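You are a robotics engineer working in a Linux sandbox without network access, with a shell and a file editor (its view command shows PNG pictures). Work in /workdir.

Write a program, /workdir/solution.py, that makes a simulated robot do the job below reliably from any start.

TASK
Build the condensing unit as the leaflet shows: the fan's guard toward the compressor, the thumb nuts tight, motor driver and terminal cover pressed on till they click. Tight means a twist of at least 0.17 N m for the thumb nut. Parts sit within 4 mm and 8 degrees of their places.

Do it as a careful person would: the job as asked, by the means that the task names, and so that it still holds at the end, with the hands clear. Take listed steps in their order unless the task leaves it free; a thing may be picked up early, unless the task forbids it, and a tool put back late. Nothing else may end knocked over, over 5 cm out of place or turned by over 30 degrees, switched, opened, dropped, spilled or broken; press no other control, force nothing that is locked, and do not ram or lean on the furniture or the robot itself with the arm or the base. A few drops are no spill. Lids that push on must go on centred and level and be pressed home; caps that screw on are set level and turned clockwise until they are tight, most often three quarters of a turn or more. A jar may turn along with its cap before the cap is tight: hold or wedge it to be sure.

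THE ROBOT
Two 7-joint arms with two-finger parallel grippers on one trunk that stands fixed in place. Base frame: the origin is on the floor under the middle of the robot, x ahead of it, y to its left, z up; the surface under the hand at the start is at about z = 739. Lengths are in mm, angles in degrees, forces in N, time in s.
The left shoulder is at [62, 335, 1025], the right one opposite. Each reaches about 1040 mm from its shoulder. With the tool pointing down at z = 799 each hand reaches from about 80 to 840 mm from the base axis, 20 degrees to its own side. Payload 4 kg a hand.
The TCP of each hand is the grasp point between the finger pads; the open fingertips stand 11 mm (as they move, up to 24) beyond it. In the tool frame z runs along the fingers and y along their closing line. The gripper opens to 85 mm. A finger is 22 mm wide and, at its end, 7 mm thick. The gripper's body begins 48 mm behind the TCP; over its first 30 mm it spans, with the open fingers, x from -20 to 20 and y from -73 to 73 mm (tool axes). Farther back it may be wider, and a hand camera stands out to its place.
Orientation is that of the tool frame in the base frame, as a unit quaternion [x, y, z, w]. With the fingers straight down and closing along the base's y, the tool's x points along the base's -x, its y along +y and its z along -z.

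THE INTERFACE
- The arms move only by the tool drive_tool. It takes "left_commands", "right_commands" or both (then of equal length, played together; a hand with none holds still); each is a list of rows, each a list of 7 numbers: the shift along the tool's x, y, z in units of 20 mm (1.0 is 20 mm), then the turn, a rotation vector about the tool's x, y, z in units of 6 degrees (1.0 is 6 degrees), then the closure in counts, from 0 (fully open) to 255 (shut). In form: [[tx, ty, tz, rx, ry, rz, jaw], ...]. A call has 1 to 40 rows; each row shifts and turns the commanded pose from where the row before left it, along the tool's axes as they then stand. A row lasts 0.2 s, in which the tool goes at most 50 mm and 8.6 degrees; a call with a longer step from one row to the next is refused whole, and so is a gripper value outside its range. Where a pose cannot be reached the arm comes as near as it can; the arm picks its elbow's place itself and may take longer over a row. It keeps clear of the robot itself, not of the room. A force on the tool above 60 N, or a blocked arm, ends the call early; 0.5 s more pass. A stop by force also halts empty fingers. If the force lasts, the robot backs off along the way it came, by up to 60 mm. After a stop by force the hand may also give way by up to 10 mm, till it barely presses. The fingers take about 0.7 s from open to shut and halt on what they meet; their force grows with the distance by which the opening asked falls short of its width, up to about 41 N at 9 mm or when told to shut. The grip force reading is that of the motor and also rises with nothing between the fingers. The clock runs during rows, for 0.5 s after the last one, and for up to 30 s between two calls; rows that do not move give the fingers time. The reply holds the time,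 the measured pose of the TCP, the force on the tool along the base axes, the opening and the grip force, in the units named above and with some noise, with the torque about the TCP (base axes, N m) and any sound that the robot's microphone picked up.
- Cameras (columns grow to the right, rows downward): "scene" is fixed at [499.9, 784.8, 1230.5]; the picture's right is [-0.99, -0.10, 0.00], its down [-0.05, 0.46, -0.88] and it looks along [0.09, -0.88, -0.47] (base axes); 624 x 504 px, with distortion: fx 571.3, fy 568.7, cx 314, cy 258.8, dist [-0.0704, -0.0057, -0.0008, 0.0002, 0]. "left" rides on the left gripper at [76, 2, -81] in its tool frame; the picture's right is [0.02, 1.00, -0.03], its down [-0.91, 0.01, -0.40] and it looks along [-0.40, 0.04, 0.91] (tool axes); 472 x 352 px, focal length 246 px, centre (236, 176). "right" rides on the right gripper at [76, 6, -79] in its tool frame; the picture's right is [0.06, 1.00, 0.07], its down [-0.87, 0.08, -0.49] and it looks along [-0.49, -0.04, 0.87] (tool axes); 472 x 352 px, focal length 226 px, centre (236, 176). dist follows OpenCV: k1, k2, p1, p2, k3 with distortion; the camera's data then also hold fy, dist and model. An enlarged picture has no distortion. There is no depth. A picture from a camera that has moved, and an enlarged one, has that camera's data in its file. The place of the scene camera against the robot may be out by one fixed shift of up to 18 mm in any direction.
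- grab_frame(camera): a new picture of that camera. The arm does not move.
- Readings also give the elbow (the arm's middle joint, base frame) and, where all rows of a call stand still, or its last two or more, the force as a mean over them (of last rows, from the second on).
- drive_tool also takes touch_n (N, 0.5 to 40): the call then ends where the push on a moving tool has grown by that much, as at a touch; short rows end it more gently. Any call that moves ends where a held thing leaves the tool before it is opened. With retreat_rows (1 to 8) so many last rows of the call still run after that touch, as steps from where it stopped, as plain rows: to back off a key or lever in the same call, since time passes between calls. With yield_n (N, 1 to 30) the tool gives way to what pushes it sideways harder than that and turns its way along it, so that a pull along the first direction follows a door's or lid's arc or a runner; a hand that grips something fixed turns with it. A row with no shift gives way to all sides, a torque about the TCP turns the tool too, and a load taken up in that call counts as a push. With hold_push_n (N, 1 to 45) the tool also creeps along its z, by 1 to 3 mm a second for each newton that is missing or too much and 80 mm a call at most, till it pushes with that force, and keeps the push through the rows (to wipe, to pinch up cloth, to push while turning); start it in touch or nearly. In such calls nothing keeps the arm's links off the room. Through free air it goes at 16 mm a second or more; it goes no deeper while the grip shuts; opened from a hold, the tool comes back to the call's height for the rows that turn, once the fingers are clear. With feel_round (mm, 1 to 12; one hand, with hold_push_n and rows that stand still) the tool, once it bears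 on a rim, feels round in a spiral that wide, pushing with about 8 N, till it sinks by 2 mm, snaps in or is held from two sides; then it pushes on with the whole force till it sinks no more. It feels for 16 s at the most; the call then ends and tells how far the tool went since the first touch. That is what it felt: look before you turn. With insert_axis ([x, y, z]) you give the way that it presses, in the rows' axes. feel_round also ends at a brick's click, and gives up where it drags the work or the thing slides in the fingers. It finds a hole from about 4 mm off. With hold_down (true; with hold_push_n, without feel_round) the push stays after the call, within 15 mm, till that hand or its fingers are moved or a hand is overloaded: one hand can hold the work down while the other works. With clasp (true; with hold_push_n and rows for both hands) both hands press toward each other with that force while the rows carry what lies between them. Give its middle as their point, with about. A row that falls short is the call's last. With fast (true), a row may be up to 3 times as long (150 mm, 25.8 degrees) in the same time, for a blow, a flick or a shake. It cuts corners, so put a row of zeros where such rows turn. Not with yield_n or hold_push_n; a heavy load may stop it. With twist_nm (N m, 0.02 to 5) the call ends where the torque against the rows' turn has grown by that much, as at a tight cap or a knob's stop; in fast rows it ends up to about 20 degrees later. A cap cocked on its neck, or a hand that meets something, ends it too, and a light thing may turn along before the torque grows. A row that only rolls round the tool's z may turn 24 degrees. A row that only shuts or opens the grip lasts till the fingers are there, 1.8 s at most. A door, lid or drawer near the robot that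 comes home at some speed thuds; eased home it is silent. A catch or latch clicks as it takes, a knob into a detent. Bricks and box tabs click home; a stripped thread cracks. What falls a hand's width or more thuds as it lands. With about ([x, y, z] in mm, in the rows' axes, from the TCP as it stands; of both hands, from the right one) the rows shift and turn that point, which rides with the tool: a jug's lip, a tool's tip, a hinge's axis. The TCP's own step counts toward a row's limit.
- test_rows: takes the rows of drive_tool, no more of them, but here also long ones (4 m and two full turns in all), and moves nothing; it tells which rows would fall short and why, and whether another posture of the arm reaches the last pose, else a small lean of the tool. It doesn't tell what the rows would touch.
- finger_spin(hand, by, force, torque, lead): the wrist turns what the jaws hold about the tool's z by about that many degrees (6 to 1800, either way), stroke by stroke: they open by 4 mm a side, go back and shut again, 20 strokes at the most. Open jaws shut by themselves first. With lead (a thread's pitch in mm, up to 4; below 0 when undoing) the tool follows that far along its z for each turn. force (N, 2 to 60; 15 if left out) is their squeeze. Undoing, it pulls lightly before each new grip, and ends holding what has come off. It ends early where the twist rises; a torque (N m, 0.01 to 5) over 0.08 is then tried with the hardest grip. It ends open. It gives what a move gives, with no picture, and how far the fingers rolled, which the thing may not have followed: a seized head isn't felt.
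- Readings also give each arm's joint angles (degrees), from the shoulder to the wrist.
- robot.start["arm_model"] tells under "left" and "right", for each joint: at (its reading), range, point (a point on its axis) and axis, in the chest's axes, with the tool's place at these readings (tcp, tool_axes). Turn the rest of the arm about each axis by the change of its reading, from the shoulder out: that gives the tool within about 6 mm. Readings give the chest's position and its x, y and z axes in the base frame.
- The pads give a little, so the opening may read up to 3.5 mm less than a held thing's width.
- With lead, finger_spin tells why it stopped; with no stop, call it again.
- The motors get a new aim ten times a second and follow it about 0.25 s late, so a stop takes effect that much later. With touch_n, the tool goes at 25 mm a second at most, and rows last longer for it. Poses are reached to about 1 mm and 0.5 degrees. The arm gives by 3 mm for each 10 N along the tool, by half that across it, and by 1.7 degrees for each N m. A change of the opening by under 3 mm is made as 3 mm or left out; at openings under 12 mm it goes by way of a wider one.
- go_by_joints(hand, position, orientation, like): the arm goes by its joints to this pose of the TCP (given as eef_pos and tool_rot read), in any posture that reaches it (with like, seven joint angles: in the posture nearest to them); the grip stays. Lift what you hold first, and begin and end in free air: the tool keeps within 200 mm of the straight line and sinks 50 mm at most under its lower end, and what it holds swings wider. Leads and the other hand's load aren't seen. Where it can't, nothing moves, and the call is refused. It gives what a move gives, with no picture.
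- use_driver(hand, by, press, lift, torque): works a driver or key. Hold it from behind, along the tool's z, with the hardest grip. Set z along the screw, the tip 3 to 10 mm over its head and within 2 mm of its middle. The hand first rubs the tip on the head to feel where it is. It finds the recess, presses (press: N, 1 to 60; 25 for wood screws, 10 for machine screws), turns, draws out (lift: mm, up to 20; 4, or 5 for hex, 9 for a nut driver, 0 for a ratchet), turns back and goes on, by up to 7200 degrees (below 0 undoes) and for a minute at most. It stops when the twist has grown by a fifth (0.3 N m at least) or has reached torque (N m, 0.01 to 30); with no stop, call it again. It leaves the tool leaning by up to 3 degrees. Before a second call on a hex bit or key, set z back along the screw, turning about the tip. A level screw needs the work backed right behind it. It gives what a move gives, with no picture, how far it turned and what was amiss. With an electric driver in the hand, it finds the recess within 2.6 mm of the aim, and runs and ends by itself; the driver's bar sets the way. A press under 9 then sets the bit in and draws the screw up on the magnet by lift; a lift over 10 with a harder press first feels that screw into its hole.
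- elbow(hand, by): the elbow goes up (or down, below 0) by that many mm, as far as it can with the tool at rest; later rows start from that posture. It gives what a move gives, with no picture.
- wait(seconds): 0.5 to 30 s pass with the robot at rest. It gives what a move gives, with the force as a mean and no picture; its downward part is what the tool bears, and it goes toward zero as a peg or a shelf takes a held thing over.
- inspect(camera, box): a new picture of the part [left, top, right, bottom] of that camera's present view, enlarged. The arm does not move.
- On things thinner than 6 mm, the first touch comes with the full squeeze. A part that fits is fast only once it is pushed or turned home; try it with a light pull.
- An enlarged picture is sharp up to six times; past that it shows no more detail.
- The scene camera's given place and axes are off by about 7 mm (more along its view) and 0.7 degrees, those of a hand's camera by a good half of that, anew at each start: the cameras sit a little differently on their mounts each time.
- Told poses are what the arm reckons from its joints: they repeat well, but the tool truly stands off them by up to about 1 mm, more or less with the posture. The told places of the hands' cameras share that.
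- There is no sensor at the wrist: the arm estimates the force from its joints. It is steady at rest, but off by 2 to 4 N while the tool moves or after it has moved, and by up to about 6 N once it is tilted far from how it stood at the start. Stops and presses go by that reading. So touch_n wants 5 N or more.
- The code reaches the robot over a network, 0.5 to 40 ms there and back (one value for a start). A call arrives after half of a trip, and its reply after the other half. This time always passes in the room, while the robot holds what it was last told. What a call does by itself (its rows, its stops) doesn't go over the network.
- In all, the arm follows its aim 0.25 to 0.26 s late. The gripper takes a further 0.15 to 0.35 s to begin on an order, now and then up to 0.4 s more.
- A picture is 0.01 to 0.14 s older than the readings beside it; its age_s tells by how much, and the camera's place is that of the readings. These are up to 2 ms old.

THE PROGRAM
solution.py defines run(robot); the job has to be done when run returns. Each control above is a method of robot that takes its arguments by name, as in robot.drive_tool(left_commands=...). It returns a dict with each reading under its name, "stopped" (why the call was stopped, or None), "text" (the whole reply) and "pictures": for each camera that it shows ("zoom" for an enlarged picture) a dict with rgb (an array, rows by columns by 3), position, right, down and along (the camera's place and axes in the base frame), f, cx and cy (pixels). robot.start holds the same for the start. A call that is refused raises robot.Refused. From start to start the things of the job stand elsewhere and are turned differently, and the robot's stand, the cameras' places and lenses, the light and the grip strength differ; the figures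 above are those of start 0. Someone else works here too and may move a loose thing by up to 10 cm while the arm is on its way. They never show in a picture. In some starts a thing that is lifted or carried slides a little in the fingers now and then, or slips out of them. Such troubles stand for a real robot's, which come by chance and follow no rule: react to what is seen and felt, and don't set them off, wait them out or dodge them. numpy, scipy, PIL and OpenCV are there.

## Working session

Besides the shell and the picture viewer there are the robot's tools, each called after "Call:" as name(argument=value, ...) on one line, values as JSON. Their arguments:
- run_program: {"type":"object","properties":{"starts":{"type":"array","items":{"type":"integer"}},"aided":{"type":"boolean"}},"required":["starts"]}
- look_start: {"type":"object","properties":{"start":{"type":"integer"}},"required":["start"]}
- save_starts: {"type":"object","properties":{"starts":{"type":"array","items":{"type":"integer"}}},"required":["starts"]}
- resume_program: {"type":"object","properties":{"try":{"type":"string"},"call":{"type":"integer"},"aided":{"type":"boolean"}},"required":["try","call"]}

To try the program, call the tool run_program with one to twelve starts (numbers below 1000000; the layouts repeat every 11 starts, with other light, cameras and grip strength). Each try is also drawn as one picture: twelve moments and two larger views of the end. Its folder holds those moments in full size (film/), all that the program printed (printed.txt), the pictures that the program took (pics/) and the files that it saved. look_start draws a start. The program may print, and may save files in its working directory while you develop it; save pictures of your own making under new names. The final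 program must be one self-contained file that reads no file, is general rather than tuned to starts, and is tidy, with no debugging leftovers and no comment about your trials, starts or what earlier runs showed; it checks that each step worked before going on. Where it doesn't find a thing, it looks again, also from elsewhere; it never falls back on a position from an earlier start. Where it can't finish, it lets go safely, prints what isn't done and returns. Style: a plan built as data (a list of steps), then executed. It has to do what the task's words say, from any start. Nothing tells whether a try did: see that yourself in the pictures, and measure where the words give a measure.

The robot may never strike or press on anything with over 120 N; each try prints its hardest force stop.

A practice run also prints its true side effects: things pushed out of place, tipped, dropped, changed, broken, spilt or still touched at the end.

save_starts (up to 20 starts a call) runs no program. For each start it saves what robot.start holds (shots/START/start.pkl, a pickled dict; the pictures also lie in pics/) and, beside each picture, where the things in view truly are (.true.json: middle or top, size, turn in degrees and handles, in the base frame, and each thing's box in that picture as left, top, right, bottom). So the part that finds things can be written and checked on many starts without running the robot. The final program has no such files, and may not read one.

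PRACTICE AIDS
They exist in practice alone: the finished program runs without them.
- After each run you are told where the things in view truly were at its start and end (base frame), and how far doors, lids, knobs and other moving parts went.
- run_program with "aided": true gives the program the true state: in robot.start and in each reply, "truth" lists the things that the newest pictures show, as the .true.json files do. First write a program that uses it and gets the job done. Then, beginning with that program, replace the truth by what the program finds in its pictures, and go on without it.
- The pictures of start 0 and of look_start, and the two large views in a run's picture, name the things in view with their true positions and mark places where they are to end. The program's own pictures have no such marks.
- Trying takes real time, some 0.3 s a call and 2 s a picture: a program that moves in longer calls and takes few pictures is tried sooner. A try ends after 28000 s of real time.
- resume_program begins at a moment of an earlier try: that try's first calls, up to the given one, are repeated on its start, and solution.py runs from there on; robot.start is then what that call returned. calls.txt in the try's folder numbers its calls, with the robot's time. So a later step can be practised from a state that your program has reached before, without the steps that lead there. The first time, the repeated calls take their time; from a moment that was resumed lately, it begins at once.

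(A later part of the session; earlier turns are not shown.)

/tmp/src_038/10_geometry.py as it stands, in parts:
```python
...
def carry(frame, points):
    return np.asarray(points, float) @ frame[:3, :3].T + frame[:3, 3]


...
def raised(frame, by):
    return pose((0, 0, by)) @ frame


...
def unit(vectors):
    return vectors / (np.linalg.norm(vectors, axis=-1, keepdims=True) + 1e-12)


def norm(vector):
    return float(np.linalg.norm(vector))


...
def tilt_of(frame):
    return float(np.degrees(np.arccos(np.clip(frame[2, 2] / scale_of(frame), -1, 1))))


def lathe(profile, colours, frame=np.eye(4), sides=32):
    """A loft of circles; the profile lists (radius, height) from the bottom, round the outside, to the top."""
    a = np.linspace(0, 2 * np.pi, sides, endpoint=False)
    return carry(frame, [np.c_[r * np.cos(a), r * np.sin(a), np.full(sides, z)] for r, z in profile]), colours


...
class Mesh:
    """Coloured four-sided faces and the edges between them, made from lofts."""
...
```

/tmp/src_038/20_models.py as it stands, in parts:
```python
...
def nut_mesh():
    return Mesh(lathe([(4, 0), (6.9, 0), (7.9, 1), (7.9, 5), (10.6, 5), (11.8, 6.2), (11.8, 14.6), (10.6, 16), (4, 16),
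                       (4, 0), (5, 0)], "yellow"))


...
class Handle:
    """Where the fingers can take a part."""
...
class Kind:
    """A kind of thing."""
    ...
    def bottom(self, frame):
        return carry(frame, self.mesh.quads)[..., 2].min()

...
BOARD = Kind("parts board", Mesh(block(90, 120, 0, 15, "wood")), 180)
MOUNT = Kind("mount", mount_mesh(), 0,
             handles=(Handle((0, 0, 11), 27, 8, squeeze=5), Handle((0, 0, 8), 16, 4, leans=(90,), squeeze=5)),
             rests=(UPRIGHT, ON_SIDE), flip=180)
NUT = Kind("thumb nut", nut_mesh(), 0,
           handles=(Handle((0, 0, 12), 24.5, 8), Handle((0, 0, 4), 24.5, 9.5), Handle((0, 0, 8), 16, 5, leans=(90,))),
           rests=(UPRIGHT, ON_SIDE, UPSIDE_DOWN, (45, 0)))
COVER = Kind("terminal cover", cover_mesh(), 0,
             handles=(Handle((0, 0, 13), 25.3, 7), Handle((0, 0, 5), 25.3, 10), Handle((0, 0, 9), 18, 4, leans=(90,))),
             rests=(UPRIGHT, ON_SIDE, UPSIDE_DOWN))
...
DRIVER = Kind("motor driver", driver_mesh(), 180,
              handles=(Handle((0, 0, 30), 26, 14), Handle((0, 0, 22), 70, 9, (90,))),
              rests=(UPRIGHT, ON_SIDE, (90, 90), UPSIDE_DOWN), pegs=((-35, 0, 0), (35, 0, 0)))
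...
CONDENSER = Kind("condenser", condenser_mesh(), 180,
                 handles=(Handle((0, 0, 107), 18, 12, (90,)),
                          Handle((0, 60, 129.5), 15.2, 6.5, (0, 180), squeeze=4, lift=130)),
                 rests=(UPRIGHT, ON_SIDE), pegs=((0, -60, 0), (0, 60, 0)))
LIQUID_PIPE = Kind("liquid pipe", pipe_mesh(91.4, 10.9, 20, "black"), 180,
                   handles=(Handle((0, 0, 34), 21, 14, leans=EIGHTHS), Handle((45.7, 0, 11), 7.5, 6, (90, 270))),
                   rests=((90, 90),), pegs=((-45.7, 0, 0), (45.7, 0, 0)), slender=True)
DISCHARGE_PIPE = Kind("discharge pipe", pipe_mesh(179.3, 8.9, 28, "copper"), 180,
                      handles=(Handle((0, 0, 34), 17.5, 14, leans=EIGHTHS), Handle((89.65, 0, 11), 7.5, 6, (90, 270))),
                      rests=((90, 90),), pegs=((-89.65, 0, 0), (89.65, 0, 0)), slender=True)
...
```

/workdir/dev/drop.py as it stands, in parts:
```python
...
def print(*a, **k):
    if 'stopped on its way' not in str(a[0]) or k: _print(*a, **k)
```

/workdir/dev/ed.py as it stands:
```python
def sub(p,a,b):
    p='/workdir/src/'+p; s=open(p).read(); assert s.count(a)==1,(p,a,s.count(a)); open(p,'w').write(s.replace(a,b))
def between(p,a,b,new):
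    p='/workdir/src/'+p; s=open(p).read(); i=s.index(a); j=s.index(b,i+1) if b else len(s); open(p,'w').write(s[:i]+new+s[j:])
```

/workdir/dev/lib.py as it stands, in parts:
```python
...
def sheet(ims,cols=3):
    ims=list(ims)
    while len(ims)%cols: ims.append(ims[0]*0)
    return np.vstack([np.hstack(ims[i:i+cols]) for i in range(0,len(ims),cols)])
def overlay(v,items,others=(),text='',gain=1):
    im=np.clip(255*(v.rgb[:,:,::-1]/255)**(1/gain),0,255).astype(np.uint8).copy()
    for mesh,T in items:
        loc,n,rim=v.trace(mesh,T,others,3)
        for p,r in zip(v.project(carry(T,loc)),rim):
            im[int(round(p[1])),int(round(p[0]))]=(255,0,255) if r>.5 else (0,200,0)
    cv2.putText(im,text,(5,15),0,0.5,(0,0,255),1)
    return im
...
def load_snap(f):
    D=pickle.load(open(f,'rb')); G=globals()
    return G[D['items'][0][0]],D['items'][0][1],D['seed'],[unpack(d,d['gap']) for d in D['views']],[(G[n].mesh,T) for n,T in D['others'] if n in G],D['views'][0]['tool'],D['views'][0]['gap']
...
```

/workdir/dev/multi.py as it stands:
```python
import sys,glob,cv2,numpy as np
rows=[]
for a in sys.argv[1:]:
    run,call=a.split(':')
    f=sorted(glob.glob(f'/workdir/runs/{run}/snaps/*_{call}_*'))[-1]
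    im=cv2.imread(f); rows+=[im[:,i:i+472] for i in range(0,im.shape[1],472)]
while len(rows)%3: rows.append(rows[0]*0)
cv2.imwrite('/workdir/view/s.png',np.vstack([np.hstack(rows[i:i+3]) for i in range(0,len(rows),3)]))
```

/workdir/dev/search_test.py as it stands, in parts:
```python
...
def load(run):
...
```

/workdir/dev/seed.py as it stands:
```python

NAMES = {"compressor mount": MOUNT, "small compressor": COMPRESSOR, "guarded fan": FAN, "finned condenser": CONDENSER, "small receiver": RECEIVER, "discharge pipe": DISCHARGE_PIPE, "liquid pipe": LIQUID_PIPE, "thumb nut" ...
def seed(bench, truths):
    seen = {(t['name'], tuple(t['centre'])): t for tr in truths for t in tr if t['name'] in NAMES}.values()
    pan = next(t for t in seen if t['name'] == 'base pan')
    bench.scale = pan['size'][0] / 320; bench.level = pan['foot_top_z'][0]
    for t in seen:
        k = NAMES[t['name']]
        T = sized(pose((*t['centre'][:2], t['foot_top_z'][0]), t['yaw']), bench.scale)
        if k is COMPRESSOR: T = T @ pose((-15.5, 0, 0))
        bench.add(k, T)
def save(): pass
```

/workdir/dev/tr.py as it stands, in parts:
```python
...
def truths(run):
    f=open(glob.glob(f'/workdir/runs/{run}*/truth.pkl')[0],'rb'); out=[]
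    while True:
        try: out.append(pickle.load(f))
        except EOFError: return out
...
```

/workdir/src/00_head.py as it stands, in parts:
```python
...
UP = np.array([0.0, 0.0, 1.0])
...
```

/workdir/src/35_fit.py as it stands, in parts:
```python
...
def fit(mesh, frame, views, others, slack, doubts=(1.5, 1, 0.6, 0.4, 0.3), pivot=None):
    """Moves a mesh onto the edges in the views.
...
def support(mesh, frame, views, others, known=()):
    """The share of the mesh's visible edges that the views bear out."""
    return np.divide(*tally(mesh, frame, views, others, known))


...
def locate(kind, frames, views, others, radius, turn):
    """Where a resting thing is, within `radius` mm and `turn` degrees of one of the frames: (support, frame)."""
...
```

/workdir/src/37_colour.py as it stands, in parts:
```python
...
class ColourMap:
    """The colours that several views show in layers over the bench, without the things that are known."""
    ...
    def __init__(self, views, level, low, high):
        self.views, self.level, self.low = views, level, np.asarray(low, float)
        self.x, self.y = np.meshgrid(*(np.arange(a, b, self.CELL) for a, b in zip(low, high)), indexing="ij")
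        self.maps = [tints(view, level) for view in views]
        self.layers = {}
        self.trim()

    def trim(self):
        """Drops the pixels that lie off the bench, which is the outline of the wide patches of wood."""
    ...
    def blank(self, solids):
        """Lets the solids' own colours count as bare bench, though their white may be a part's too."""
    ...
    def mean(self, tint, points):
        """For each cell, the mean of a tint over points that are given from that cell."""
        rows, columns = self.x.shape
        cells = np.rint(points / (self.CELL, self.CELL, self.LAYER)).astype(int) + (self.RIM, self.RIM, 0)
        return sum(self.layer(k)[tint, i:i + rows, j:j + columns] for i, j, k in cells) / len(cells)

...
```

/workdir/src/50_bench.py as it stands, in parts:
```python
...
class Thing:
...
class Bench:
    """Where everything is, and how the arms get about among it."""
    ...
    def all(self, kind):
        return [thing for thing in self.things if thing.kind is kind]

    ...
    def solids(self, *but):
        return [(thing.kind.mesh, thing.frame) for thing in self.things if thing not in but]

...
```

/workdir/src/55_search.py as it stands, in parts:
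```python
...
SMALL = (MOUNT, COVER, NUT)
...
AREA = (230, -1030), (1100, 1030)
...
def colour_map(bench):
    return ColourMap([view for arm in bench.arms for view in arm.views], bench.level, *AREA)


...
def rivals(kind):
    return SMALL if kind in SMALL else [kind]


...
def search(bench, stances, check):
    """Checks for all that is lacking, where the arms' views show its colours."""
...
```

View /workdir/view/s.png

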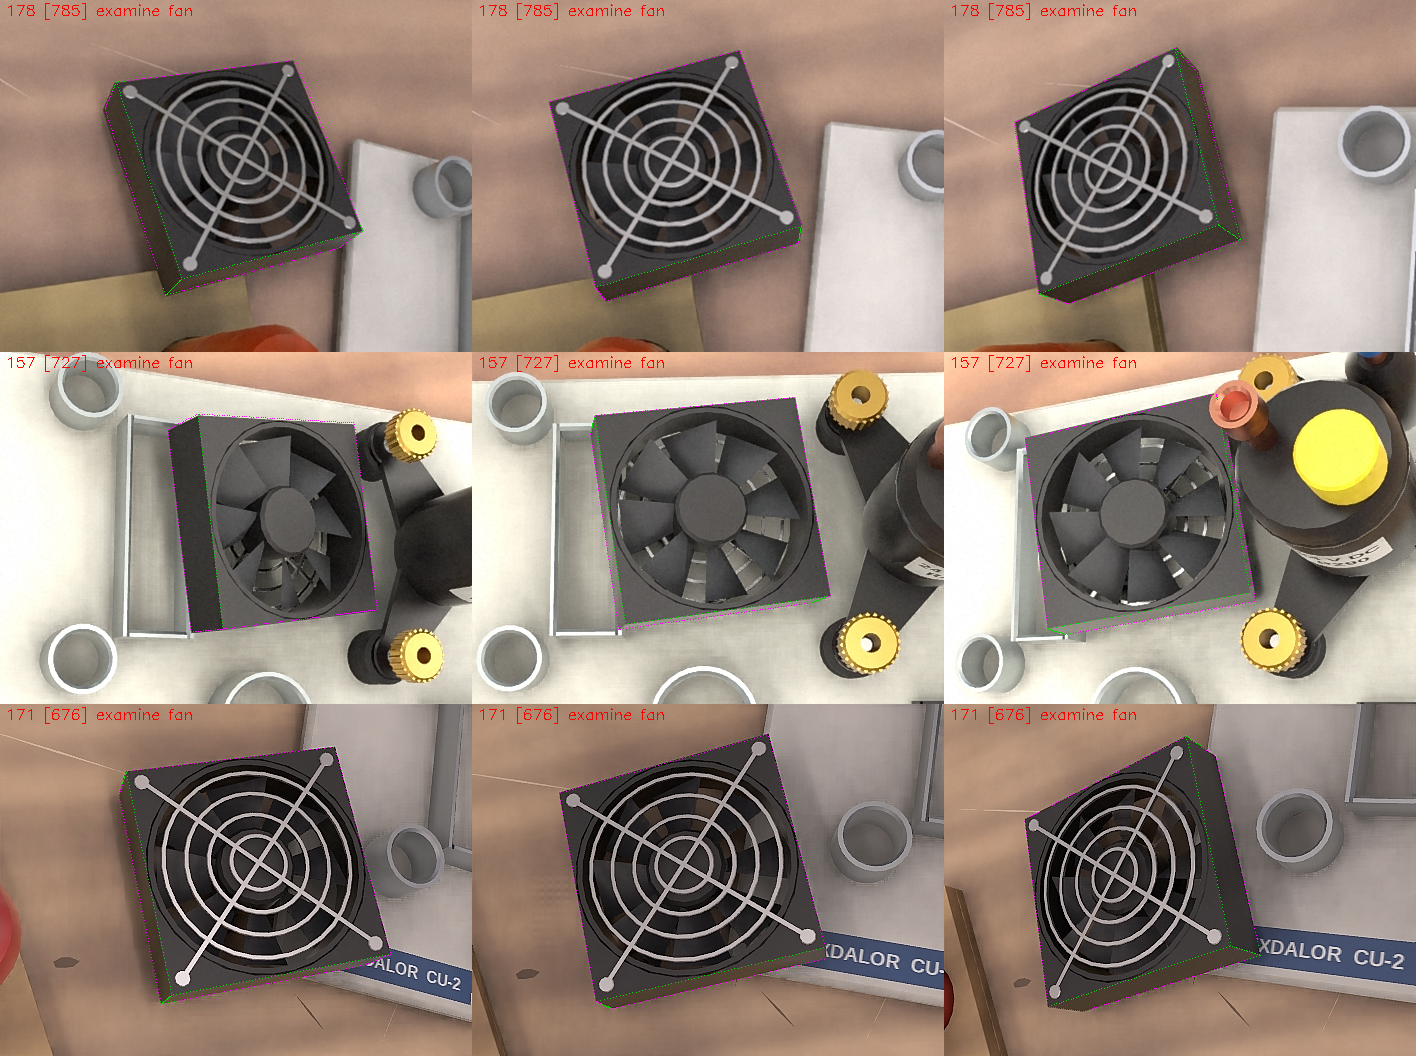

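```bash
cd /workdir && grep -h -A4 "grip thumb nut" runs/041*/dev.txt | grep -E "grip" | paste - - | grep -vE "'(left|right)', 0, -?[0-9], " | sed -E 's/ +/ /g' | cut -c1-150 | head -70; cat /tmp/ex041a.txt
```

```text
[315] grip thumb nut ('left', 1, 47, -42, -0.0, 4.0, 3.0)	[321] gripped -1.13 32.0 [ 0.01 -0.5 0.32 0.18 -0.16 0.21] [-0.7 0.1 0. ]
[331] grip thumb nut ('right', 0, -42, 48, 0.0, 2.7, 4.8)	[340] gripped -1.13 31.8 [ 0.07 0.04 0.42 -0.25 -0.11 0.07] [0.2 2.6 1. ]
[395] grip thumb nut ('left', 1, -41, 48, 0.0, 4.4, 5.2)	[401] gripped -11.93 0.1 [-2.24 -0.27 -2.49 0.27 -0.07 -0.17] [-0.8 -0.6 5.2]
[412] grip thumb nut ('left', 1, -43, 48, 0.0, 5.8, 5.2)	[419] gripped -11.93 0.2 [-0.85 -0.97 -2.1 0.14 -0.18 -0.37] [-2.1 0.4 4.9]
[439] grip thumb nut ('right', 1, -38, 54, 0.0, 5.1, 7.6)	[444] gripped -11.93 0.0 [-1.09 -1.21 -6.79 0.26 0.05 0.21] [0.8 2.1 3.5]
[454] grip thumb nut ('right', 1, -41, 48, 0.0, 5.7, 4.7)	[460] gripped -13.43 5.1 [-0.75 0.1 -7.25 0.11 0.12 -0.07] [-6.8 -1. 9.3]
[470] grip thumb nut ('right', 1, -41, 48, 0.0, 6.3, 4.7)	[476] gripped -6.23 32.7 [-0.1 -0.22 -5.04 -0.08 0.19 -0.04] [-5.6 -1.3 6.7]
[486] grip thumb nut ('right', 1, -41, 48, 0.0, 7.9, 4.7)	[492] gripped -13.43 0.1 [-1.03 -0.81 -5.63 0.12 0.04 -0.28] [ 1.1 2.9 -1. ]
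[502] grip thumb nut ('right', 1, -41, 48, 0.0, 7.2, 4.7)	[508] gripped -6.53 25.2 [-0.06 0.03 -3.01 -0.26 0. -0.09] [-1.3 0.7 4.1]
[548] grip thumb nut ('right', 1, -40, 48, 0.0, 2.7, 4.5)	[553] gripped -12.52 0.0 [-0.35 0.37 -1.74 0.13 0.19 -0.4 ] [ 1. -2.8 2.8]
[573] grip thumb nut ('left', 1, 46, -42, -0.0, 4.2, 2.9)	[579] gripped -1.32 39.8 [ 0.43 -0.63 0.51 -0.13 -0.23 0.01] [-2.3 -1.2 -1.5]
[589] grip thumb nut ('right', 0, 47, -42, 0.0, 4.4, 2.7)	[599] gripped -1.32 39.1 [-0.37 0.34 -0.1 -0.32 0.05 0.16] [ 3. 1.7 -0.1]
[627] grip thumb nut ('left', 0, 24, 24, 0.0, 1.5, 1.9)	[633] gripped -0.02 39.7 [-0.46 0.41 0.26 -0.07 -0.16 -0.04] [-1.5 -2.1 1.5]
[666] grip thumb nut ('left', 1, 46, -42, -0.0, 4.0, 3.1)	[673] gripped -0.32 39.9 [ 0.42 0.09 -0.69 -0.06 0.09 -0.2 ] [ 0.9 -1.1 1.2]
[683] grip thumb nut ('right', 20, -25, 66, 0.0, 14.1, 5.7)	[690] gripped -0.62 38.0 [ 1.46 -0.38 -0.38 -0.08 -0.24 0.12] [ 3.4 -1.3 -1.1]
[701] grip thumb nut ('left', 0, 12, 12, 0.0, 0.8, 0.9)	[711] gripped 0.38 40.2 [-0.1 -0.33 0.15 -0.33 -0.23 0.11] [-3.4 -2.5 0.2]
[385] grip thumb nut ('right', 1, 47, -42, -0.0, 9.6, 2.7)	[391] gripped -0.74 46.6 [ 0.14 0.25 -1.11 0.08 0.2 0.32] [-0.4 0.2 3.8]
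[401] grip thumb nut ('right', 0, -30, 60, 0.0, 2.3, 5.3)	[407] gripped -1.24 47.0 [-0.29 0.06 0.78 0.16 -0.02 -0.19] [-0.6 -2. 0.3]
[457] grip thumb nut ('right', 1, 45, -42, -0.0, 8.8, 2.7)	[462] gripped -1.24 45.1 [-0.3 0. -0.02 -0.11 0.15 0.08] [-1.5 1. 2.3]
[472] grip thumb nut ('right', 0, -30, 60, 0.0, 1.9, 5.4)	[478] gripped -1.24 45.8 [-0.03 0.23 -0.59 -0.17 -0.16 0.23] [-2. -0.8 1.6]
[400] grip thumb nut ('left', 0, 18, 18, 0.0, 1.1, 5.0)	[405] gripped 0.45 36.9 [-0.19 0.39 -0.54 0.04 0.15 0.23] [-1.2 -0.8 1.1]
[467] grip thumb nut ('right', 1, -41, 48, 0.0, 2.8, 4.4)	[472] gripped -12.35 0.1 [-0.65 -0.81 -1.15 0.69 -0.1 -0.05] [ 2.5 -0.8 6.3]
[491] grip thumb nut ('right', 1, -39, 48, 0.0, 2.7, 4.4)	[496] gripped -11.95 0.7 [-0.46 -0.19 -1.28 0.24 0.01 0.03] [ 1.9 -1.4 5.3]
[506] grip thumb nut ('right', 1, 46, -42, -0.0, 4.3, 2.8)	[512] gripped -0.75 36.7 [ 0.27 0.17 0.33 -0.21 -0.17 0.34] [2. 2.3 4. ]
[522] grip thumb nut ('right', 0, -30, 60, 0.0, 13.9, 5.3)	[528] gripped -1.15 36.8 [ 0.98 -0.68 -0.97 -0.16 -0.24 -0.06] [1. 1. 2.5]
[587] grip thumb nut ('left', 16, 47, -42, -0.0, 13.5, 3.0)	[592] gripped -1.15 35.6 [ 0.05 -0.09 -0.43 0.12 0.3 0.11] [-3.6 -2. 0.7]
[657] grip thumb nut ('right', 20, -24, 66, 0.0, 13.9, 5.8)	[663] gripped -1.15 35.4 [-0.06 -0.1 -0.14 0.1 -0.14 -0.07] [ 2.7 -0.7 3.6]
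[435] grip thumb nut ('right', 0, -38, 12, 0.0, 10.6, 0.9)	[441] gripped -0.07 39.4 [ 0.56 0.15 -0.12 0.06 -0. -0.14] [-0.6 3.9 2.3]
[480] grip thumb nut ('left', 1, -42, 48, 0.0, 10.8, 3.9)	[486] gripped -0.86 45.5 [-0.04 0.26 0.2 -0.21 0.23 -0.23] [ 0.9 0.1 -1.4]
[496] grip thumb nut ('right', 0, -30, 60, 0.0, 1.9, 5.5)	[505] gripped -1.46 42.4 [-0.31 -0.16 -0.1 -0.09 0.16 -0.34] [ 0.8 -0.4 -0.6]
[526] grip thumb nut ('left', 0, 12, 12, 0.0, 2.5, 3.4)	[532] gripped 0.57 51.0 [ 0.12 0.08 -0.46 -0.4 -0.15 -0.3 ] [-1.5 1.1 1.3]
[573] grip thumb nut ('right', 1, 48, -42, -0.0, 4.2, 2.8)	[579] gripped -1.03 49.1 [ 0.08 -0.48 -0.51 0.05 0.08 -0.11] [1.9 0.1 0.7]
[589] grip thumb nut ('right', 20, -24, 66, 0.0, 12.6, 6.0)	[595] gripped -1.03 51.0 [-0.62 -0.06 -0.29 0.03 0.1 -0.05] [-0.5 1.1 1.7]
[605] grip thumb nut ('left', 0, 24, 24, 0.0, 1.5, 3.7)	[615] gripped 0.57 50.8 [-0.13 0.26 -0.51 0.19 -0.34 0.17] [-2.4 0.6 1.4]
[374] grip thumb nut ('right', 20, -18, -18, 0.0, 23.7, 1.2)	[379] gripped -0.85 31.4 [-0.13 -0.21 -0.55 -0.09 0.02 0.2 ] [-0.3 -1.6 1. ]
[388] grip thumb nut ('right', 20, -24, 66, 0.0, 12.4, 6.1)	[393] gripped -0.85 32.0 [-0.23 0.33 0.2 -0.05 0.06 0.15] [ 0.5 -0.8 1.6]
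[816] grip thumb nut ('left', 1, 47, -42, -0.0, 5.1, 2.8)	[821] gripped -0.86 40.9 [-0.11 0.3 0.41 0.06 -0.16 0.05] [-0.2 0.4 0.2]
[1408] gripped -1.56 42.0 [-0.03 0.22 -0. 0.09 0.18 -0.01] [ 0.4 -1.4 1.1]	[1537] grip thumb nut ('left', 20, -24, 66, 0.0, 14.3, 6.7)
[325] gripped -1.03 41.9 [-0.17 0.01 -0.07 -0.23 0.03 -0.13] [ 0.5 -1. 0.1]	[354] grip thumb nut ('right', 1, 54, -36, -0.0, 5.2, 2.4)
[360] gripped -1.03 42.7 [ 0.25 -0.23 0.51 0.2 0.26 0.21] [ 0.3 1.6 -0.9]	[371] grip thumb nut ('right', 0, -30, 60, 0.0, 2.0, 9.6)
[445] gripped 0.17 42.6 [ 0.28 -0.36 0.43 0.23 0.23 0.14] [-0.8 -0.6 -1. ]	[484] grip thumb nut ('right', 0, 21, 6, 0.0, 1.5, 0.6)
[492] grip thumb nut ('right', 0, 16, 0, 0.0, 1.6, 0.1)	[500] grip thumb nut ('right', 0, 16, 0, 0.0, 1.7, 0.2)
[508] grip thumb nut ('right', 0, 16, 0, 0.0, 1.7, 0.2)	[516] grip thumb nut ('right', 0, 16, 0, 0.0, 1.7, 0.2)
[524] grip thumb nut ('right', 0, 16, 0, 0.0, 1.7, 0.2)	[532] grip thumb nut ('right', 0, 16, 0, 0.0, 1.7, 0.2)
```

```bash
cd /workdir && cat dev/tr.py; cat > dev/side_test.py <<'EOF'
exec(open('/workdir/dev/lib.py').read())
sys.path.insert(0,'/workdir/dev')
from tr import truths
rows=[]
for run in sorted(os.path.basename(r) for r in glob.glob('/workdir/runs/041*')):
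    TR=list(truths(run))
    for p in sorted(glob.glob(f'/workdir/runs/{run}/snaps/*.png')):
        n,call,name=os.path.basename(p)[:-4].split('_',2); call=int(call)
        if name not in ('thumb_nut','mount','terminal_cover','receiver','motor_driver'): continue
        kind,T,seed_,views,others,tool,gap=load_snap(os.path.dirname(p)+f'/{n}.pkl')
        m=carry(T,kind.mesh.middle); e=unit(views[0].eye-m)
        if e[2]>0.75: continue
        ts=[t for c,_,ts in TR if call-1<=c<=call for t in ts if t['name'].endswith(kind.name)]
        t=min(ts,key=lambda t:norm(t['centre']-m),default=None)
        if not t or norm(t['centre']-m)>12: continue
        s,F=locate(kind,[seed_],views,others,7,2)
        h=unit(e*(1,1,0)); R=np.array([h,np.cross(UP,h),UP])
        print(run[-3:],call,name[:9],f'el {np.degrees(np.arcsin(e[2])):.0f} tilt {t["tilt"]:.0f} s {s:.2f}','seed',np.round(R@(carry(seed_,kind.mesh.middle)-t['centre']),1),'fit',np.round(R@(carry(F,kind.mesh.middle)-t['centre']),1))
EOF
python3 dev/side_test.py | sed -E 's/ +/ /g'; cat /tmp/ex041a.txt
```

```text
import sys,pickle,glob
def truths(run):
    f=open(glob.glob(f'/workdir/runs/{run}*/truth.pkl')[0],'rb'); out=[]
    while True:
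        try: out.append(pickle.load(f))
        except EOFError: return out
if __name__=='__main__':
    seen=set(); lo=int(sys.argv[2]); hi=int(sys.argv[3]) if len(sys.argv)>3 else 99999
    for n,name,tr in truths(sys.argv[1]):
        for t in tr:
            k=(t['name'],*[round(c/3) for c in t.get('centre',[0,0,0])],round(t.get('tilt',0)/4))
            if k not in seen and lo<=n<=hi: print(n,name,t['name'],t.get('centre'),'yaw',t.get('yaw'),'tilt',t.get('tilt'),t.get('size'),t.get('foot_top_z'))
            seen.add(k)
231 331 thumb_nut el 25 tilt 90 s 0.85 seed [ 2. -0. 0.] fit [1.3 0.4 0.2]
231 337 thumb_nut el 25 tilt 90 s 0.84 seed [-1.3 -0.4 0.2] fit [1.2 0.4 0.5]
231 398 thumb_nut el 30 tilt 180 s 0.94 seed [-1.1 -0.2 -0.1] fit [ 3.9 -0.1 1.6]
231 416 thumb_nut el 27 tilt 180 s 0.95 seed [ 1.5 -0.5 1.5] fit [ 3.7 -0.4 1.4]
231 441 thumb_nut el 31 tilt 180 s 0.89 seed [-1.2 0.7 0.1] fit [3.9 0.8 1.9]
231 457 thumb_nut el 28 tilt 180 s 0.89 seed [0.2 0.7 2. ] fit [2. 0.5 0.7]
231 473 thumb_nut el 27 tilt 180 s 0.88 seed [-0.2 0.5 0.8] fit [1.5 0.4 0.4]
231 489 thumb_nut el 28 tilt 180 s 0.94 seed [0.2 0.5 0.6] fit [4.6 0.3 1.8]
231 505 thumb_nut el 28 tilt 180 s 0.94 seed [0.3 0.3 1.9] fit [3.7 0.3 1.5]
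231 573 motor_dri el 45 tilt 90 s 0.97 seed [ 0.6 0.8 -0.2] fit [ 0.6 0.4 -0.3]
231 669 terminal_ el 27 tilt 90 s 0.91 seed [ 1. -0. -0.2] fit [ 0.4 -0.1 -0.3]
231 689 terminal_ el 28 tilt 0 s 0.96 seed [0.7 0.7 0.4] fit [0.5 0.3 0.2]
231 865 receiver el 8 tilt 0 s 0.96 seed [-1. 0.3 0. ] fit [-1.3 -0.5 0.5]
232 124 mount el 36 tilt 90 s 0.97 seed [ 0.6 -0.5 2.4] fit [ 1.4 -0.6 1.7]
232 287 mount el 25 tilt 90 s 0.91 seed [1.2 2.3 2.4] fit [ 1.1 -0.2 1.4]
232 589 thumb_nut el 24 tilt 90 s 0.75 seed [ 2.6 -1.5 1.4] fit [ 3.1 -1.2 1.9]
232 609 thumb_nut el 28 tilt 0 s 0.95 seed [0.9 0.5 1.6] fit [0.4 0.7 1.2]
232 683 thumb_nut el 25 tilt 90 s 0.80 seed [2. 1. 1.4] fit [ 2.2 -0.3 1.7]
232 687 thumb_nut el 44 tilt 90 s 0.85 seed [-2.2 0.1 1.7] fit [2.3 0.6 2.6]
232 783 motor_dri el 24 tilt 0 s 0.95 seed [0.9 0.5 1.6] fit [0.9 0.6 1. ]
232 984 receiver el 20 tilt 180 s 0.42 seed [-7.7 -2.2 0.4] fit [-0.5 -1.1 1.5]
233 401 thumb_nut el 25 tilt 90 s 0.79 seed [ 3.3 -1.4 1.2] fit [ 1.9 -0.3 0.1]
233 404 thumb_nut el 36 tilt 90 s 0.76 seed [-1.9 0.3 0.1] fit [ 1.9 -0.4 1. ]
233 472 thumb_nut el 24 tilt 90 s 0.80 seed [ 2.8 -0.6 1.2] fit [ 2.9 -0.4 0.3]
233 475 thumb_nut el 36 tilt 90 s 0.79 seed [-2.9 0.3 0.3] fit [ 3.6 -0.5 2.7]
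233 633 motor_dri el 44 tilt 90 s 0.95 seed [0.9 0.1 1. ] fit [1.4 0.1 0.6]
234 205 mount el 27 tilt 180 s 0.98 seed [ 1.2 -0.7 0.7] fit [ 1.1 -0.8 1. ]
234 469 thumb_nut el 27 tilt 180 s 0.94 seed [-0. 1. 0.9] fit [4. 0.3 2.7]
234 493 thumb_nut el 28 tilt 180 s 0.92 seed [0.4 0. 1.2] fit [ 5.5 -0.5 3.3]
234 522 thumb_nut el 24 tilt 90 s 0.85 seed [ 3.3 -1.5 0.3] fit [ 1.7 -0.2 0.6]
234 525 thumb_nut el 38 tilt 90 s 0.89 seed [-1.7 0.1 0.6] fit [ 2.4 -0.5 1.9]
234 602 thumb_nut el 25 tilt 90 s 0.86 seed [4. 1. 0.3] fit [3.9 0.3 0.2]
234 660 thumb_nut el 43 tilt 90 s 0.86 seed [ 0.2 1.1 -0. ] fit [0.8 0.5 0.5]
234 695 motor_dri el 25 tilt 0 s 0.93 seed [-0.2 -0.1 0.5] fit [ 0.9 -0.4 0.5]
234 868 terminal_ el 25 tilt 90 s 0.91 seed [0.3 1.4 1. ] fit [ 0. -0.3 0.8]
234 871 terminal_ el 40 tilt 90 s 0.95 seed [-0. 0.3 0.8] fit [-0.1 -0.6 0.5]
235 171 mount el 29 tilt 180 s 0.97 seed [1.7 1. 1.8] fit [1.4 1.8 0.9]
236 156 mount el 24 tilt 90 s 0.92 seed [ 0.3 -0. 1.3] fit [ 1.8 -0.6 1. ]
236 438 thumb_nut el 29 tilt 50 s 0.82 seed [-0.7 0.2 0. ] fit [ 0.6 -0.5 0.6]
237 483 thumb_nut el 26 tilt 180 s 0.90 seed [-1.7 -0.4 -0.4] fit [1.6 0.6 0.1]
237 502 thumb_nut el 36 tilt 90 s 0.82 seed [-0.2 0.1 -0.5] fit [ 0.4 -0.8 0.4]
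237 574 motor_dri el 41 tilt 88 s 0.97 seed [-0. -1.1 -1.2] fit [ 0.2 -0.4 -0. ]
237 667 terminal_ el 24 tilt 90 s 0.90 seed [ 1. -1.7 -0.1] fit [ 0.3 0.2 -0.5]
237 670 terminal_ el 38 tilt 90 s 0.95 seed [-0.3 -0.2 -0.5] fit [ 0.4 -0.3 -0.3]
237 703 terminal_ el 31 tilt 90 s 0.91 seed [ 0.1 0.9 -0.1] fit [ 1. 0.6 -0.6]
237 723 terminal_ el 37 tilt 90 s 0.92 seed [-0.6 0.3 -0.1] fit [ 0.7 -0.1 -0.6]
237 865 receiver el 42 tilt 91 s 0.96 seed [-0.1 -0.5 -0.4] fit [ 0.2 -0.7 -0.4]
238 303 mount el 37 tilt 90 s 0.94 seed [-0.7 0.8 2.8] fit [1.8 0.1 1.5]
238 403 mount el 26 tilt 90 s 0.93 seed [-1.1 -0. 2.8] fit [ 0.8 -0.1 1.4]
238 589 thumb_nut el 25 tilt 90 s 0.79 seed [-4. -1.2 1.6] fit [2.6 0.1 0.5]
238 592 thumb_nut el 41 tilt 90 s 0.87 seed [-2.6 -0.1 0.5] fit [ 0.7 -0.6 0.6]
238 847 terminal_ el 32 tilt 90 s 0.92 seed [ 1.6 -2.6 1.5] fit [ 1. -0.6 0. ]
238 850 terminal_ el 42 tilt 90 s 0.96 seed [-1. 0.6 0. ] fit [ 1.4 -0. 0.5]
239 376 thumb_nut el 44 tilt 90 s 0.89 seed [ 0.3 -0. -0.1] fit [ 2.1 -0.5 0.7]
239 388 thumb_nut el 44 tilt 90 s 0.86 seed [ 3.6 -0.5 0.5] fit [ 1.8 -0.4 1.4]
239 390 thumb_nut el 38 tilt 90 s 0.85 seed [ 1.8 -0.4 1.4] fit [ 2.9 -0.3 1.8]
239 584 motor_dri el 41 tilt 90 s 0.95 seed [ 0.3 -0.2 0.9] fit [ 0.1 -0.1 -0.7]
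239 839 receiver el 3 tilt 0 s 0.90 seed [-0.4 1.4 0. ] fit [-1.5 1.3 1.9]
240 831 thumb_nut el 25 tilt 90 s 0.88 seed [1.8 1.3 0.9] fit [1.5 0.3 0. ]
240 834 thumb_nut el 43 tilt 90 s 0.87 seed [-1.5 -0.2 0. ] fit [2.1 1.1 0.9]
240 1540 thumb_nut el 42 tilt 90 s 0.86 seed [-0.5 0.2 0.2] fit [0.9 0.5 0.8]
240 1658 thumb_nut el 43 tilt 90 s 0.82 seed [-0.9 0.2 0.8] fit [2. 0.7 1.9]
241 202 mount el 28 tilt 0 s 0.97 seed [ 0.9 -0.5 0. ] fit [ 1. -0.6 0.8]
241 371 thumb_nut el 30 tilt 90 s 0.80 seed [ 1.7 -1. 1.1] fit [ 1.8 -1.3 2.8]
241 374 thumb_nut el 37 tilt 90 s 0.81 seed [-1.8 1.3 2.8] fit [2.2 0.4 1.9]
```

```bash
cd /workdir && pkill -f ex_test; cat > dev/nut_test.py <<'EOF'
exec(open('/workdir/dev/lib.py').read())
sys.path.insert(0,'/workdir/dev')
from tr import truths
def mk(r,z0,z1,rc=7.9,rt=10.6): return Kind("thumb nut",Mesh(lathe([(4, 0), (rc-1, 0), (rc, 1), (rc, 5), (rt, 5), (r, z0), (r, z1), (rt, 16), (4, 16),(4, 0), (5, 0)], "yellow")),0)
cases=defaultdict(list)
for run in sorted(os.path.basename(r) for r in glob.glob('/workdir/runs/041*')+glob.glob('/workdir/runs/038*')):
    TR=list(truths(run))
    for p in sorted(glob.glob(f'/workdir/runs/{run}/snaps/*.png')):
        n,call,name=os.path.basename(p)[:-4].split('_',2); call=int(call)
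        if name not in ('thumb_nut','turn','held_thumb_nut'): continue
        if name=='turn' and int(n)%10: continue
        if name=='held_thumb_nut' and int(n)%5: continue
        kind,T,seed_,views,others,tool,gap=load_snap(os.path.dirname(p)+f'/{n}.pkl')
        m=carry(T,kind.mesh.middle); e=unit(views[0].eye-m)
        ts=[t for c,_,ts in TR if call-1<=c<=call for t in ts if t['name'].endswith(kind.name)]
        t=min(ts,key=lambda t:norm(t['centre']-m),default=None)
        if not t or norm(t['centre']-m)>12: continue
        g=name if name!='thumb_nut' else ('top' if e[2]>.75 else 'side')+str(90*round(t['tilt']/90))
        if len(cases[g])<25 and (g!='top0' or int(n)%8==0): cases[g].append((T,views,others,t['centre'],e))
for par in [(11.8,6.2,14.6),(12.1,6.2,14.6),(12.3,6.2,14.6),(12.1,6,15),(12.3,6,15),(12.45,6,15),(12.3,6,15,8,10.9)]:
    K=mk(*par); out=[]
    for g,cs in sorted(cases.items()):
        R=[]
        for T,views,others,c,e in cs:
            F=fit(K.mesh,T,views,others,(2,2,2*(g!='top0'),1,1,0,0),(.8,.5,.3,.3))
            d=carry(F,K.mesh.middle)-c; R.append((support(K.mesh,F,views,others),d@e,d[2]))
        R=np.array(R); out.append(f'{g[:7]} {R[:,0].mean():.2f}/{R[:,0].min():.2f} r{R[:,1].mean():.1f}±{R[:,1].std():.1f}')
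    print(par,' | '.join(out),flush=True)
EOF
time python3 dev/nut_test.py
```

```text
(11.8, 6.2, 14.6) held_th 0.89/0.86 r1.2±1.0 | side0 0.95/0.95 r0.9±0.0 | side180 0.92/0.87 r4.0±1.6 | side90 0.83/0.74 r2.9±1.3 | top0 0.85/0.72 r1.0±0.9 | top180 0.82/0.40 r2.2±0.5 | top90 0.90/0.80 r-0.5±0.8 | turn 0.88/0.83 r0.0±0.5
(12.1, 6.2, 14.6) held_th 0.90/0.83 r0.3±1.0 | side0 0.91/0.91 r0.8±0.0 | side180 0.94/0.91 r3.1±1.1 | side90 0.83/0.76 r1.6±1.5 | top0 0.87/0.73 r1.0±0.9 | top180 0.86/0.39 r1.9±0.7 | top90 0.88/0.70 r0.2±0.9 | turn 0.89/0.86 r-0.0±0.5
(12.3, 6.2, 14.6) held_th 0.87/0.82 r0.4±1.1 | side0 0.94/0.94 r2.3±0.0 | side180 0.94/0.92 r2.7±0.9 | side90 0.82/0.74 r1.0±1.2 | top0 0.88/0.67 r1.0±0.9 | top180 0.84/0.37 r2.5±0.5 | top90 0.93/0.81 r1.0±0.8 | turn 0.90/0.87 r-0.0±0.5
(12.1, 6, 15) held_th 0.83/0.69 r1.0±1.5 | side0 0.90/0.90 r1.3±0.0 | side180 0.93/0.90 r3.1±1.0 | side90 0.81/0.73 r1.5±1.3 | top0 0.86/0.79 r1.0±0.9 | top180 0.85/0.40 r2.4±0.5 | top90 0.89/0.71 r0.1±0.8 | turn 0.87/0.83 r-0.4±0.5
(12.3, 6, 15) held_th 0.79/0.69 r1.1±1.1 | side0 0.95/0.95 r1.8±0.0 | side180 0.93/0.89 r2.2±1.1 | side90 0.80/0.75 r0.6±1.3 | top0 0.83/0.64 r1.0±0.9 | top180 0.81/0.43 r2.4±0.5 | top90 0.92/0.82 r0.7±0.8 | turn 0.85/0.81 r-0.2±0.5
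(12.45, 6, 15) held_th 0.75/0.70 r0.6±0.9 | side0 0.93/0.93 r1.7±0.0 | side180 0.92/0.88 r1.1±1.0 | side90 0.78/0.70 r-0.1±1.1 | top0 0.77/0.61 r0.9±0.9 | top180 0.79/0.44 r1.9±0.7 | top90 0.93/0.85 r0.2±0.7 | turn 0.83/0.79 r-0.1±0.5
(12.3, 6, 15, 8, 10.9) held_th 0.79/0.72 r0.8±1.0 | side0 0.93/0.93 r0.9±0.0 | side180 0.93/0.90 r1.9±1.2 | side90 0.80/0.71 r0.5±1.2 | top0 0.83/0.65 r1.0±0.9 | top180 0.83/0.42 r1.7±0.8 | top90 0.91/0.84 r-0.1±0.9 | turn 0.85/0.82 r-0.2±0.5
real	0m35.157s
user	0m45.764s
sys	0m0.227s
```

```bash
cd /workdir && cat > /tmp/e2.py <<'EOF'
exec(open('dev/ed.py').read())
sub('20_models.py','''    return Mesh(lathe([(4, 0), (6.9, 0), (7.9, 1), (7.9, 5), (10.6, 5), (11.8, 6.2), (11.8, 14.6), (10.6, 16), (4, 16),
                       (4, 0), (5, 0)], "yellow"))''','''    return Mesh(lathe([(4, 0), (6.9, 0), (7.9, 1), (7.9, 5), (10.6, 5), (12.15, 6.2), (12.15, 14.6), (10.6, 16),
                       (4, 16), (4, 0), (5, 0)], "yellow"))''')
sub('20_models.py','''           handles=(Handle((0, 0, 12), 24.5, 8), Handle((0, 0, 4), 24.5, 9.5), Handle((0, 0, 8), 16, 5, leans=(90,))),''','''           handles=(Handle((0, 0, 12), 24.5, 8), Handle((0, 0, 4), 24.5, 10.5), Handle((0, 0, 8), 16, 5, leans=(90,))),''')
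EOF
python3 /tmp/e2.py
cat > dev/ex_class.py <<'EOF'
exec(open('/workdir/dev/lib.py').read())
sys.path.insert(0,'/workdir/dev')
from tr import truths
out=[]
for run in sorted(os.path.basename(r) for pat in ('041','038','033','032','040') for r in glob.glob(f'/workdir/runs/{pat}*')):
    if not os.path.exists(f'/workdir/runs/{run}/truth.pkl'): continue
    TR=truths(run); txt=open(f'/workdir/runs/{run}/dev.txt').read()
    S=pickle.load(open(sorted(glob.glob(f'/workdir/runs/{run}/states/*.pkl'),key=os.path.getsize)[-1],'rb'))
    for p in sorted(glob.glob(f'/workdir/runs/{run}/snaps/*examine*.png')):
        n,call=map(int,os.path.basename(p).split('_')[:2]); f=os.path.dirname(p)+f'/{n:03d}.pkl'
        D=pickle.load(open(f,'rb'))
        if len(D['views'])!=3: continue
        k=globals()[D['items'][0][0]]; F=D['items'][0][1]; things=[Thing(globals()[a],b) for a,b in D['others']]
        m=re.search(rf'^\[{call}\] examine .*support (\S+)',txt,re.M)
        if not m: continue
        share=float(m[1]); place=carry(D['seed'],k.mesh.middle)
        tr=[t for c,_,ts in TR if call-6<=c<=call+2 for t in ts]
        mine=[t for t in tr if any(t['name'].endswith(r.name) for r in rivals(k)) and all(norm(t['centre']-x.middle)>9 for x in things) and norm((t['centre']-place)[:2])<70]
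        t=min(mine,key=lambda t:norm(t['centre']-carry(F,k.mesh.middle)),default=None)
        if share>0.62:
            tl=min(abs(tilt_of(F@u)-t['tilt']) for u in k.turns) if t else 0
            res='ok' if t and t['name'].endswith(k.name) and norm(t['centre']-carry(F,k.mesh.middle))<(5 if k in SMALL else 14) and tl<12 else 'WRONG'
        else: res='miss' if t and norm((t['centre']-place)[:2])<28 else 'far' if t else 'none'
        out.append(dict(run=run,n=n,call=call,file=f,kind=D['items'][0][0],res=res,share=share,t=t,level=S[1],scale=S[2],off=t and round(norm((t['centre']-place)[:2]))))
pickle.dump(out,open('/workdir/dev/ex_cases.pkl','wb'))
print(Counter(o['res'] for o in out))
G=defaultdict(list)
for o in out:
    if o['t'] or o['res']=='WRONG': G[o['run'],o['kind'],o['t'] and (*[int(round(c/6)*6) for c in o['t']['centre']],int(o['t']['tilt']))].append(o)
for k,v in G.items():
    if v[0]['res']!='ok' and (len(v)>2 or v[-1]['res']!='ok'): print(k[0][:3],k[0][9:],*k[1:],' '.join(f"{o['call']}:{o['res'][0]}{o['off']}/{o['share']:.2f}" for o in v[:6]),len(v))
EOF
python3 dev/ex_class.py | cut -c1-190
```

```text
Counter({'none': 814, 'ok': 163, 'far': 47, 'miss': 35, 'WRONG': 21})
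032 202 NUT None 186:WNone/0.84 1
032 202 FAN None 212:WNone/0.99 1
038 223 DRIVER (600, 90, 786, 7) 530:f66/0.49 899:f41/0.60 1009:f41/0.59 3
038 224 NUT None 221:WNone/0.84 1
041 231 NUT None 314:WNone/0.84 1
041 231 COVER None 644:WNone/0.68 650:WNone/0.72 2
041 231 CONDENSER (678, 54, 768, 73) 1043:W16/0.63 1049:f30/0.55 2
041 231 DISCHARGE_PIPE (684, -72, 810, 31) 1223:f46/0.00 1
041 231 DISCHARGE_PIPE None 1244:WNone/0.75 1
041 232 NUT None 545:WNone/0.77 570:WNone/0.76 2
041 232 RECEIVER None 958:WNone/0.66 1
041 232 RECEIVER (606, 330, 756, 91) 964:f38/0.00 1
041 232 RECEIVER (576, 318, 798, 180) 1034:m1/0.57 1040:m1/0.58 1052:m11/0.58 1058:m0/0.59 1064:f65/0.00 1070:f68/0.00 12
041 233 NUT None 456:WNone/0.87 1
041 235 NUT (702, -66, 780, 62) 345:m11/0.00 362:m4/0.00 2
041 235 NUT None 377:WNone/0.85 1
041 236 DRIVER (570, -150, 780, 17) 492:f66/0.54 498:m3/0.55 512:o5/0.90 3
041 236 COVER (708, -96, 768, 90) 561:f64/0.00 598:o21/0.92 615:o1/0.89 3
041 237 MOUNT None 93:WNone/0.93 148:WNone/0.92 2
041 237 CONDENSER (708, 228, 780, 98) 1058:m16/0.00 1147:m10/0.45 1153:m22/0.00 1267:m10/0.47 1273:m22/0.00 1367:m9/0.47 29
041 240 COMPRESSOR (786, 300, 792, 0) 254:f69/0.00 311:f68/0.00 317:f36/0.00 330:f52/0.00 336:f64/0.00 435:f57/0.00 10
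041 241 NUT None 475:WNone/0.68 1
041 241 DRIVER None 575:WNone/0.96 1
041 241 COVER None 617:WNone/0.93 1
041 241 FAN None 676:WNone/0.98 1
041 241 RECEIVER None 753:WNone/0.89 1
```

```bash
cd /workdir && python3 dev/multi.py 041_start237:1147 041_start241:944 041_start232:958 041_start240:317 041_start241:475 && python3 -c "
import cv2; im=cv2.imread('/workdir/view/s.png'); cv2.imwrite('/workdir/view/s.png',cv2.resize(im,None,fx=.8,fy=.8,interpolation=cv2.INTER_AREA))"
```

```text
(no output)
```

View /workdir/view/s.png

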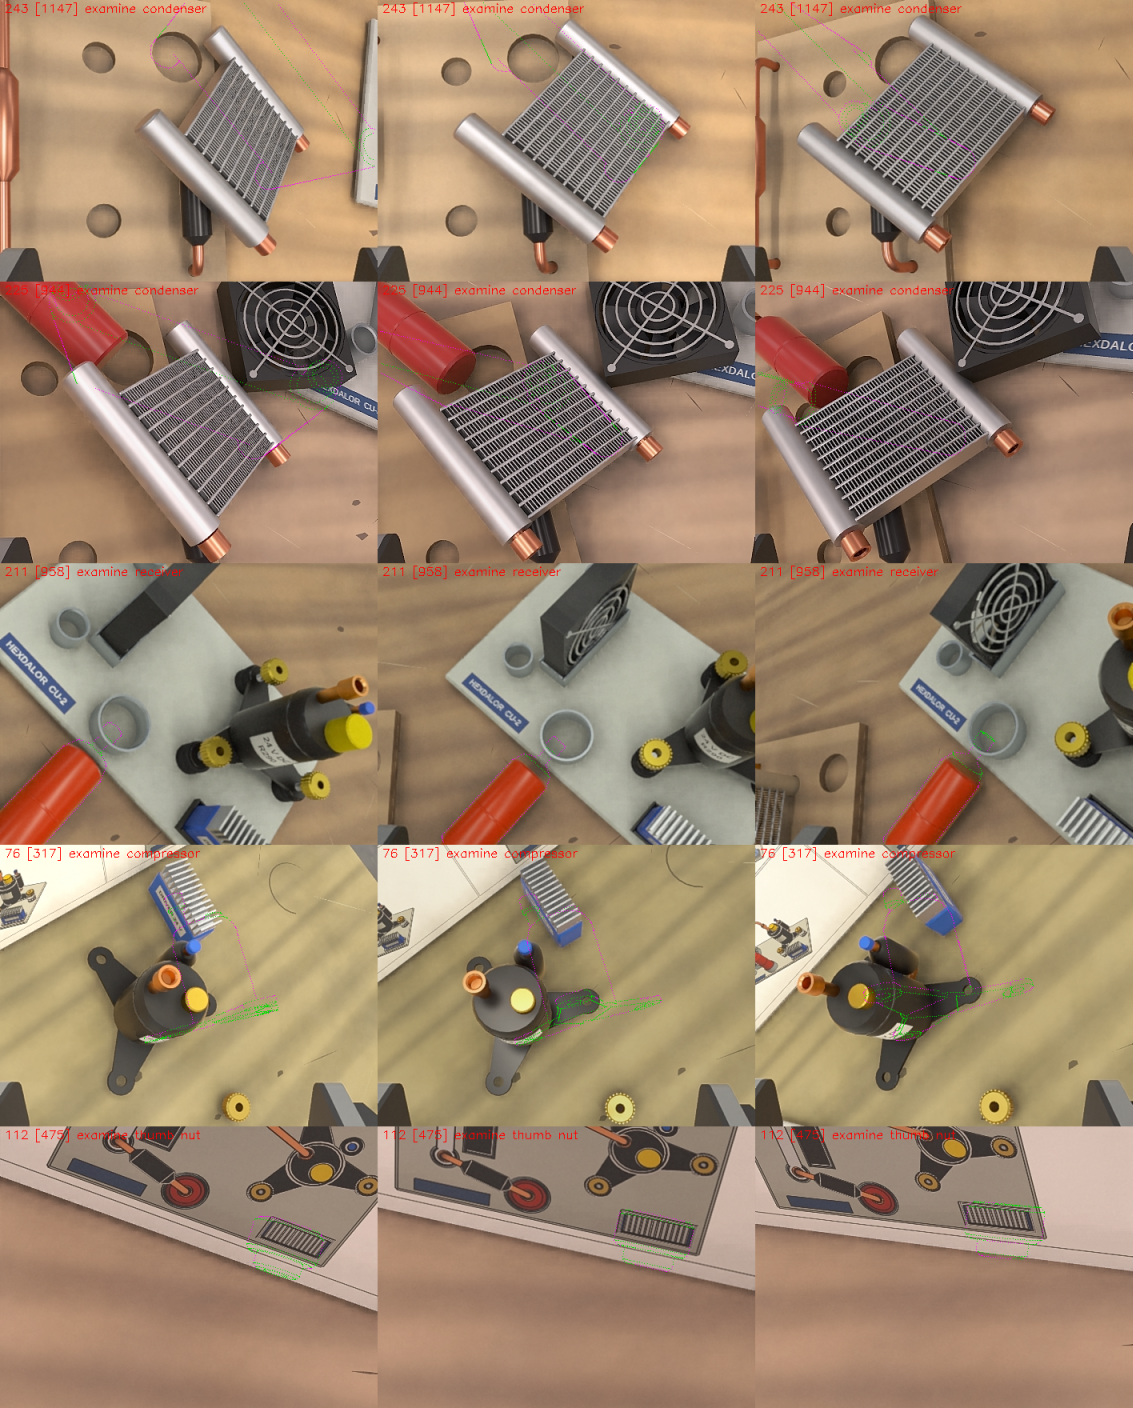

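```bash
cd /workdir && cat > /tmp/e3.py <<'EOF'
exec(open('dev/ed.py').read())
sub('37_colour.py','''        self.layers = {}
        self.trim()
''','''        self.layers = {}
''')
sub('55_search.py','''    return ColourMap([view for arm in bench.arms for view in arm.views], bench.level, *AREA)
''','''    colours = ColourMap([view for arm in bench.arms for view in arm.views], bench.level, *AREA)
    colours.trim()
    return colours
''')
EOF
cp -r src dev/src_v4b; python3 /tmp/e3.py
cat > dev/exlib.py <<'EOF'
exec(open('/workdir/dev/lib.py').read())
cv2.setNumThreads(1)
CASES=pickle.load(open('/workdir/dev/ex_cases.pkl','rb'))
def case(o):
    D=pickle.load(open(o['file'],'rb')); kind,T,seed_,views,others,tool,gap=load_snap(o['file'])
    b=Bench.__new__(Bench); b.level,b.scale=o['level'],o['scale']; b.things=[Thing(globals()[k],F) for k,F in D['others']]
    place=carry(seed_,kind.mesh.middle)
    frames=[raised(seed_,-drop) for drop in np.arange(0,min(kind.bottom(seed_)-b.level+6,90),9)]
    return b,kind,place,frames,views,T
def find(s):
    r,c=s.split(':'); return next(o for o in CASES if o['run'].endswith(r) and o['call']==int(c))
EOF
cat > dev/z1.py <<'EOF'
exec(open('/workdir/dev/exlib.py').read())
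PAL=np.array([(60,60,60),(255,255,255),(0,0,255),(255,80,0),(0,255,255)])
os_=[find(s) for s in '237:1147 241:944 232:958 240:317 241:475 235:362 231:1043 231:1223'.split()]
ok=[o for o in CASES if o['res']=='ok']; rng=np.random.default_rng(1)
for k in 'NUT NUT NUT COVER COVER MOUNT DRIVER LIQUID_PIPE DISCHARGE_PIPE CONDENSER'.split():
    c=[o for o in ok if o['kind']==k]; os_.append(c[rng.integers(len(c))])
ims=[]
for o in os_:
    b,kind,place,frames,views,T=case(o)
    C=ColourMap(views,b.level,*AREA); C.blank(b.solids(*b.all(BOARD)))
    m=C.maps[1]; im=np.clip(m[...,:5]@PAL+(1-m[...,:5].sum(2,keepdims=True)).clip(0)*(0,90,0),0,255).astype(np.uint8)
    ims+=[overlay(views[1],[],text=o['kind']),im]
cv2.imwrite('/workdir/view/s.png',cv2.resize(sheet(ims,6),None,fx=.6,fy=.6,interpolation=cv2.INTER_AREA))
EOF
time python3 dev/z1.py
```

```text
real	0m3.854s
user	0m3.910s
sys	0m0.112s
```

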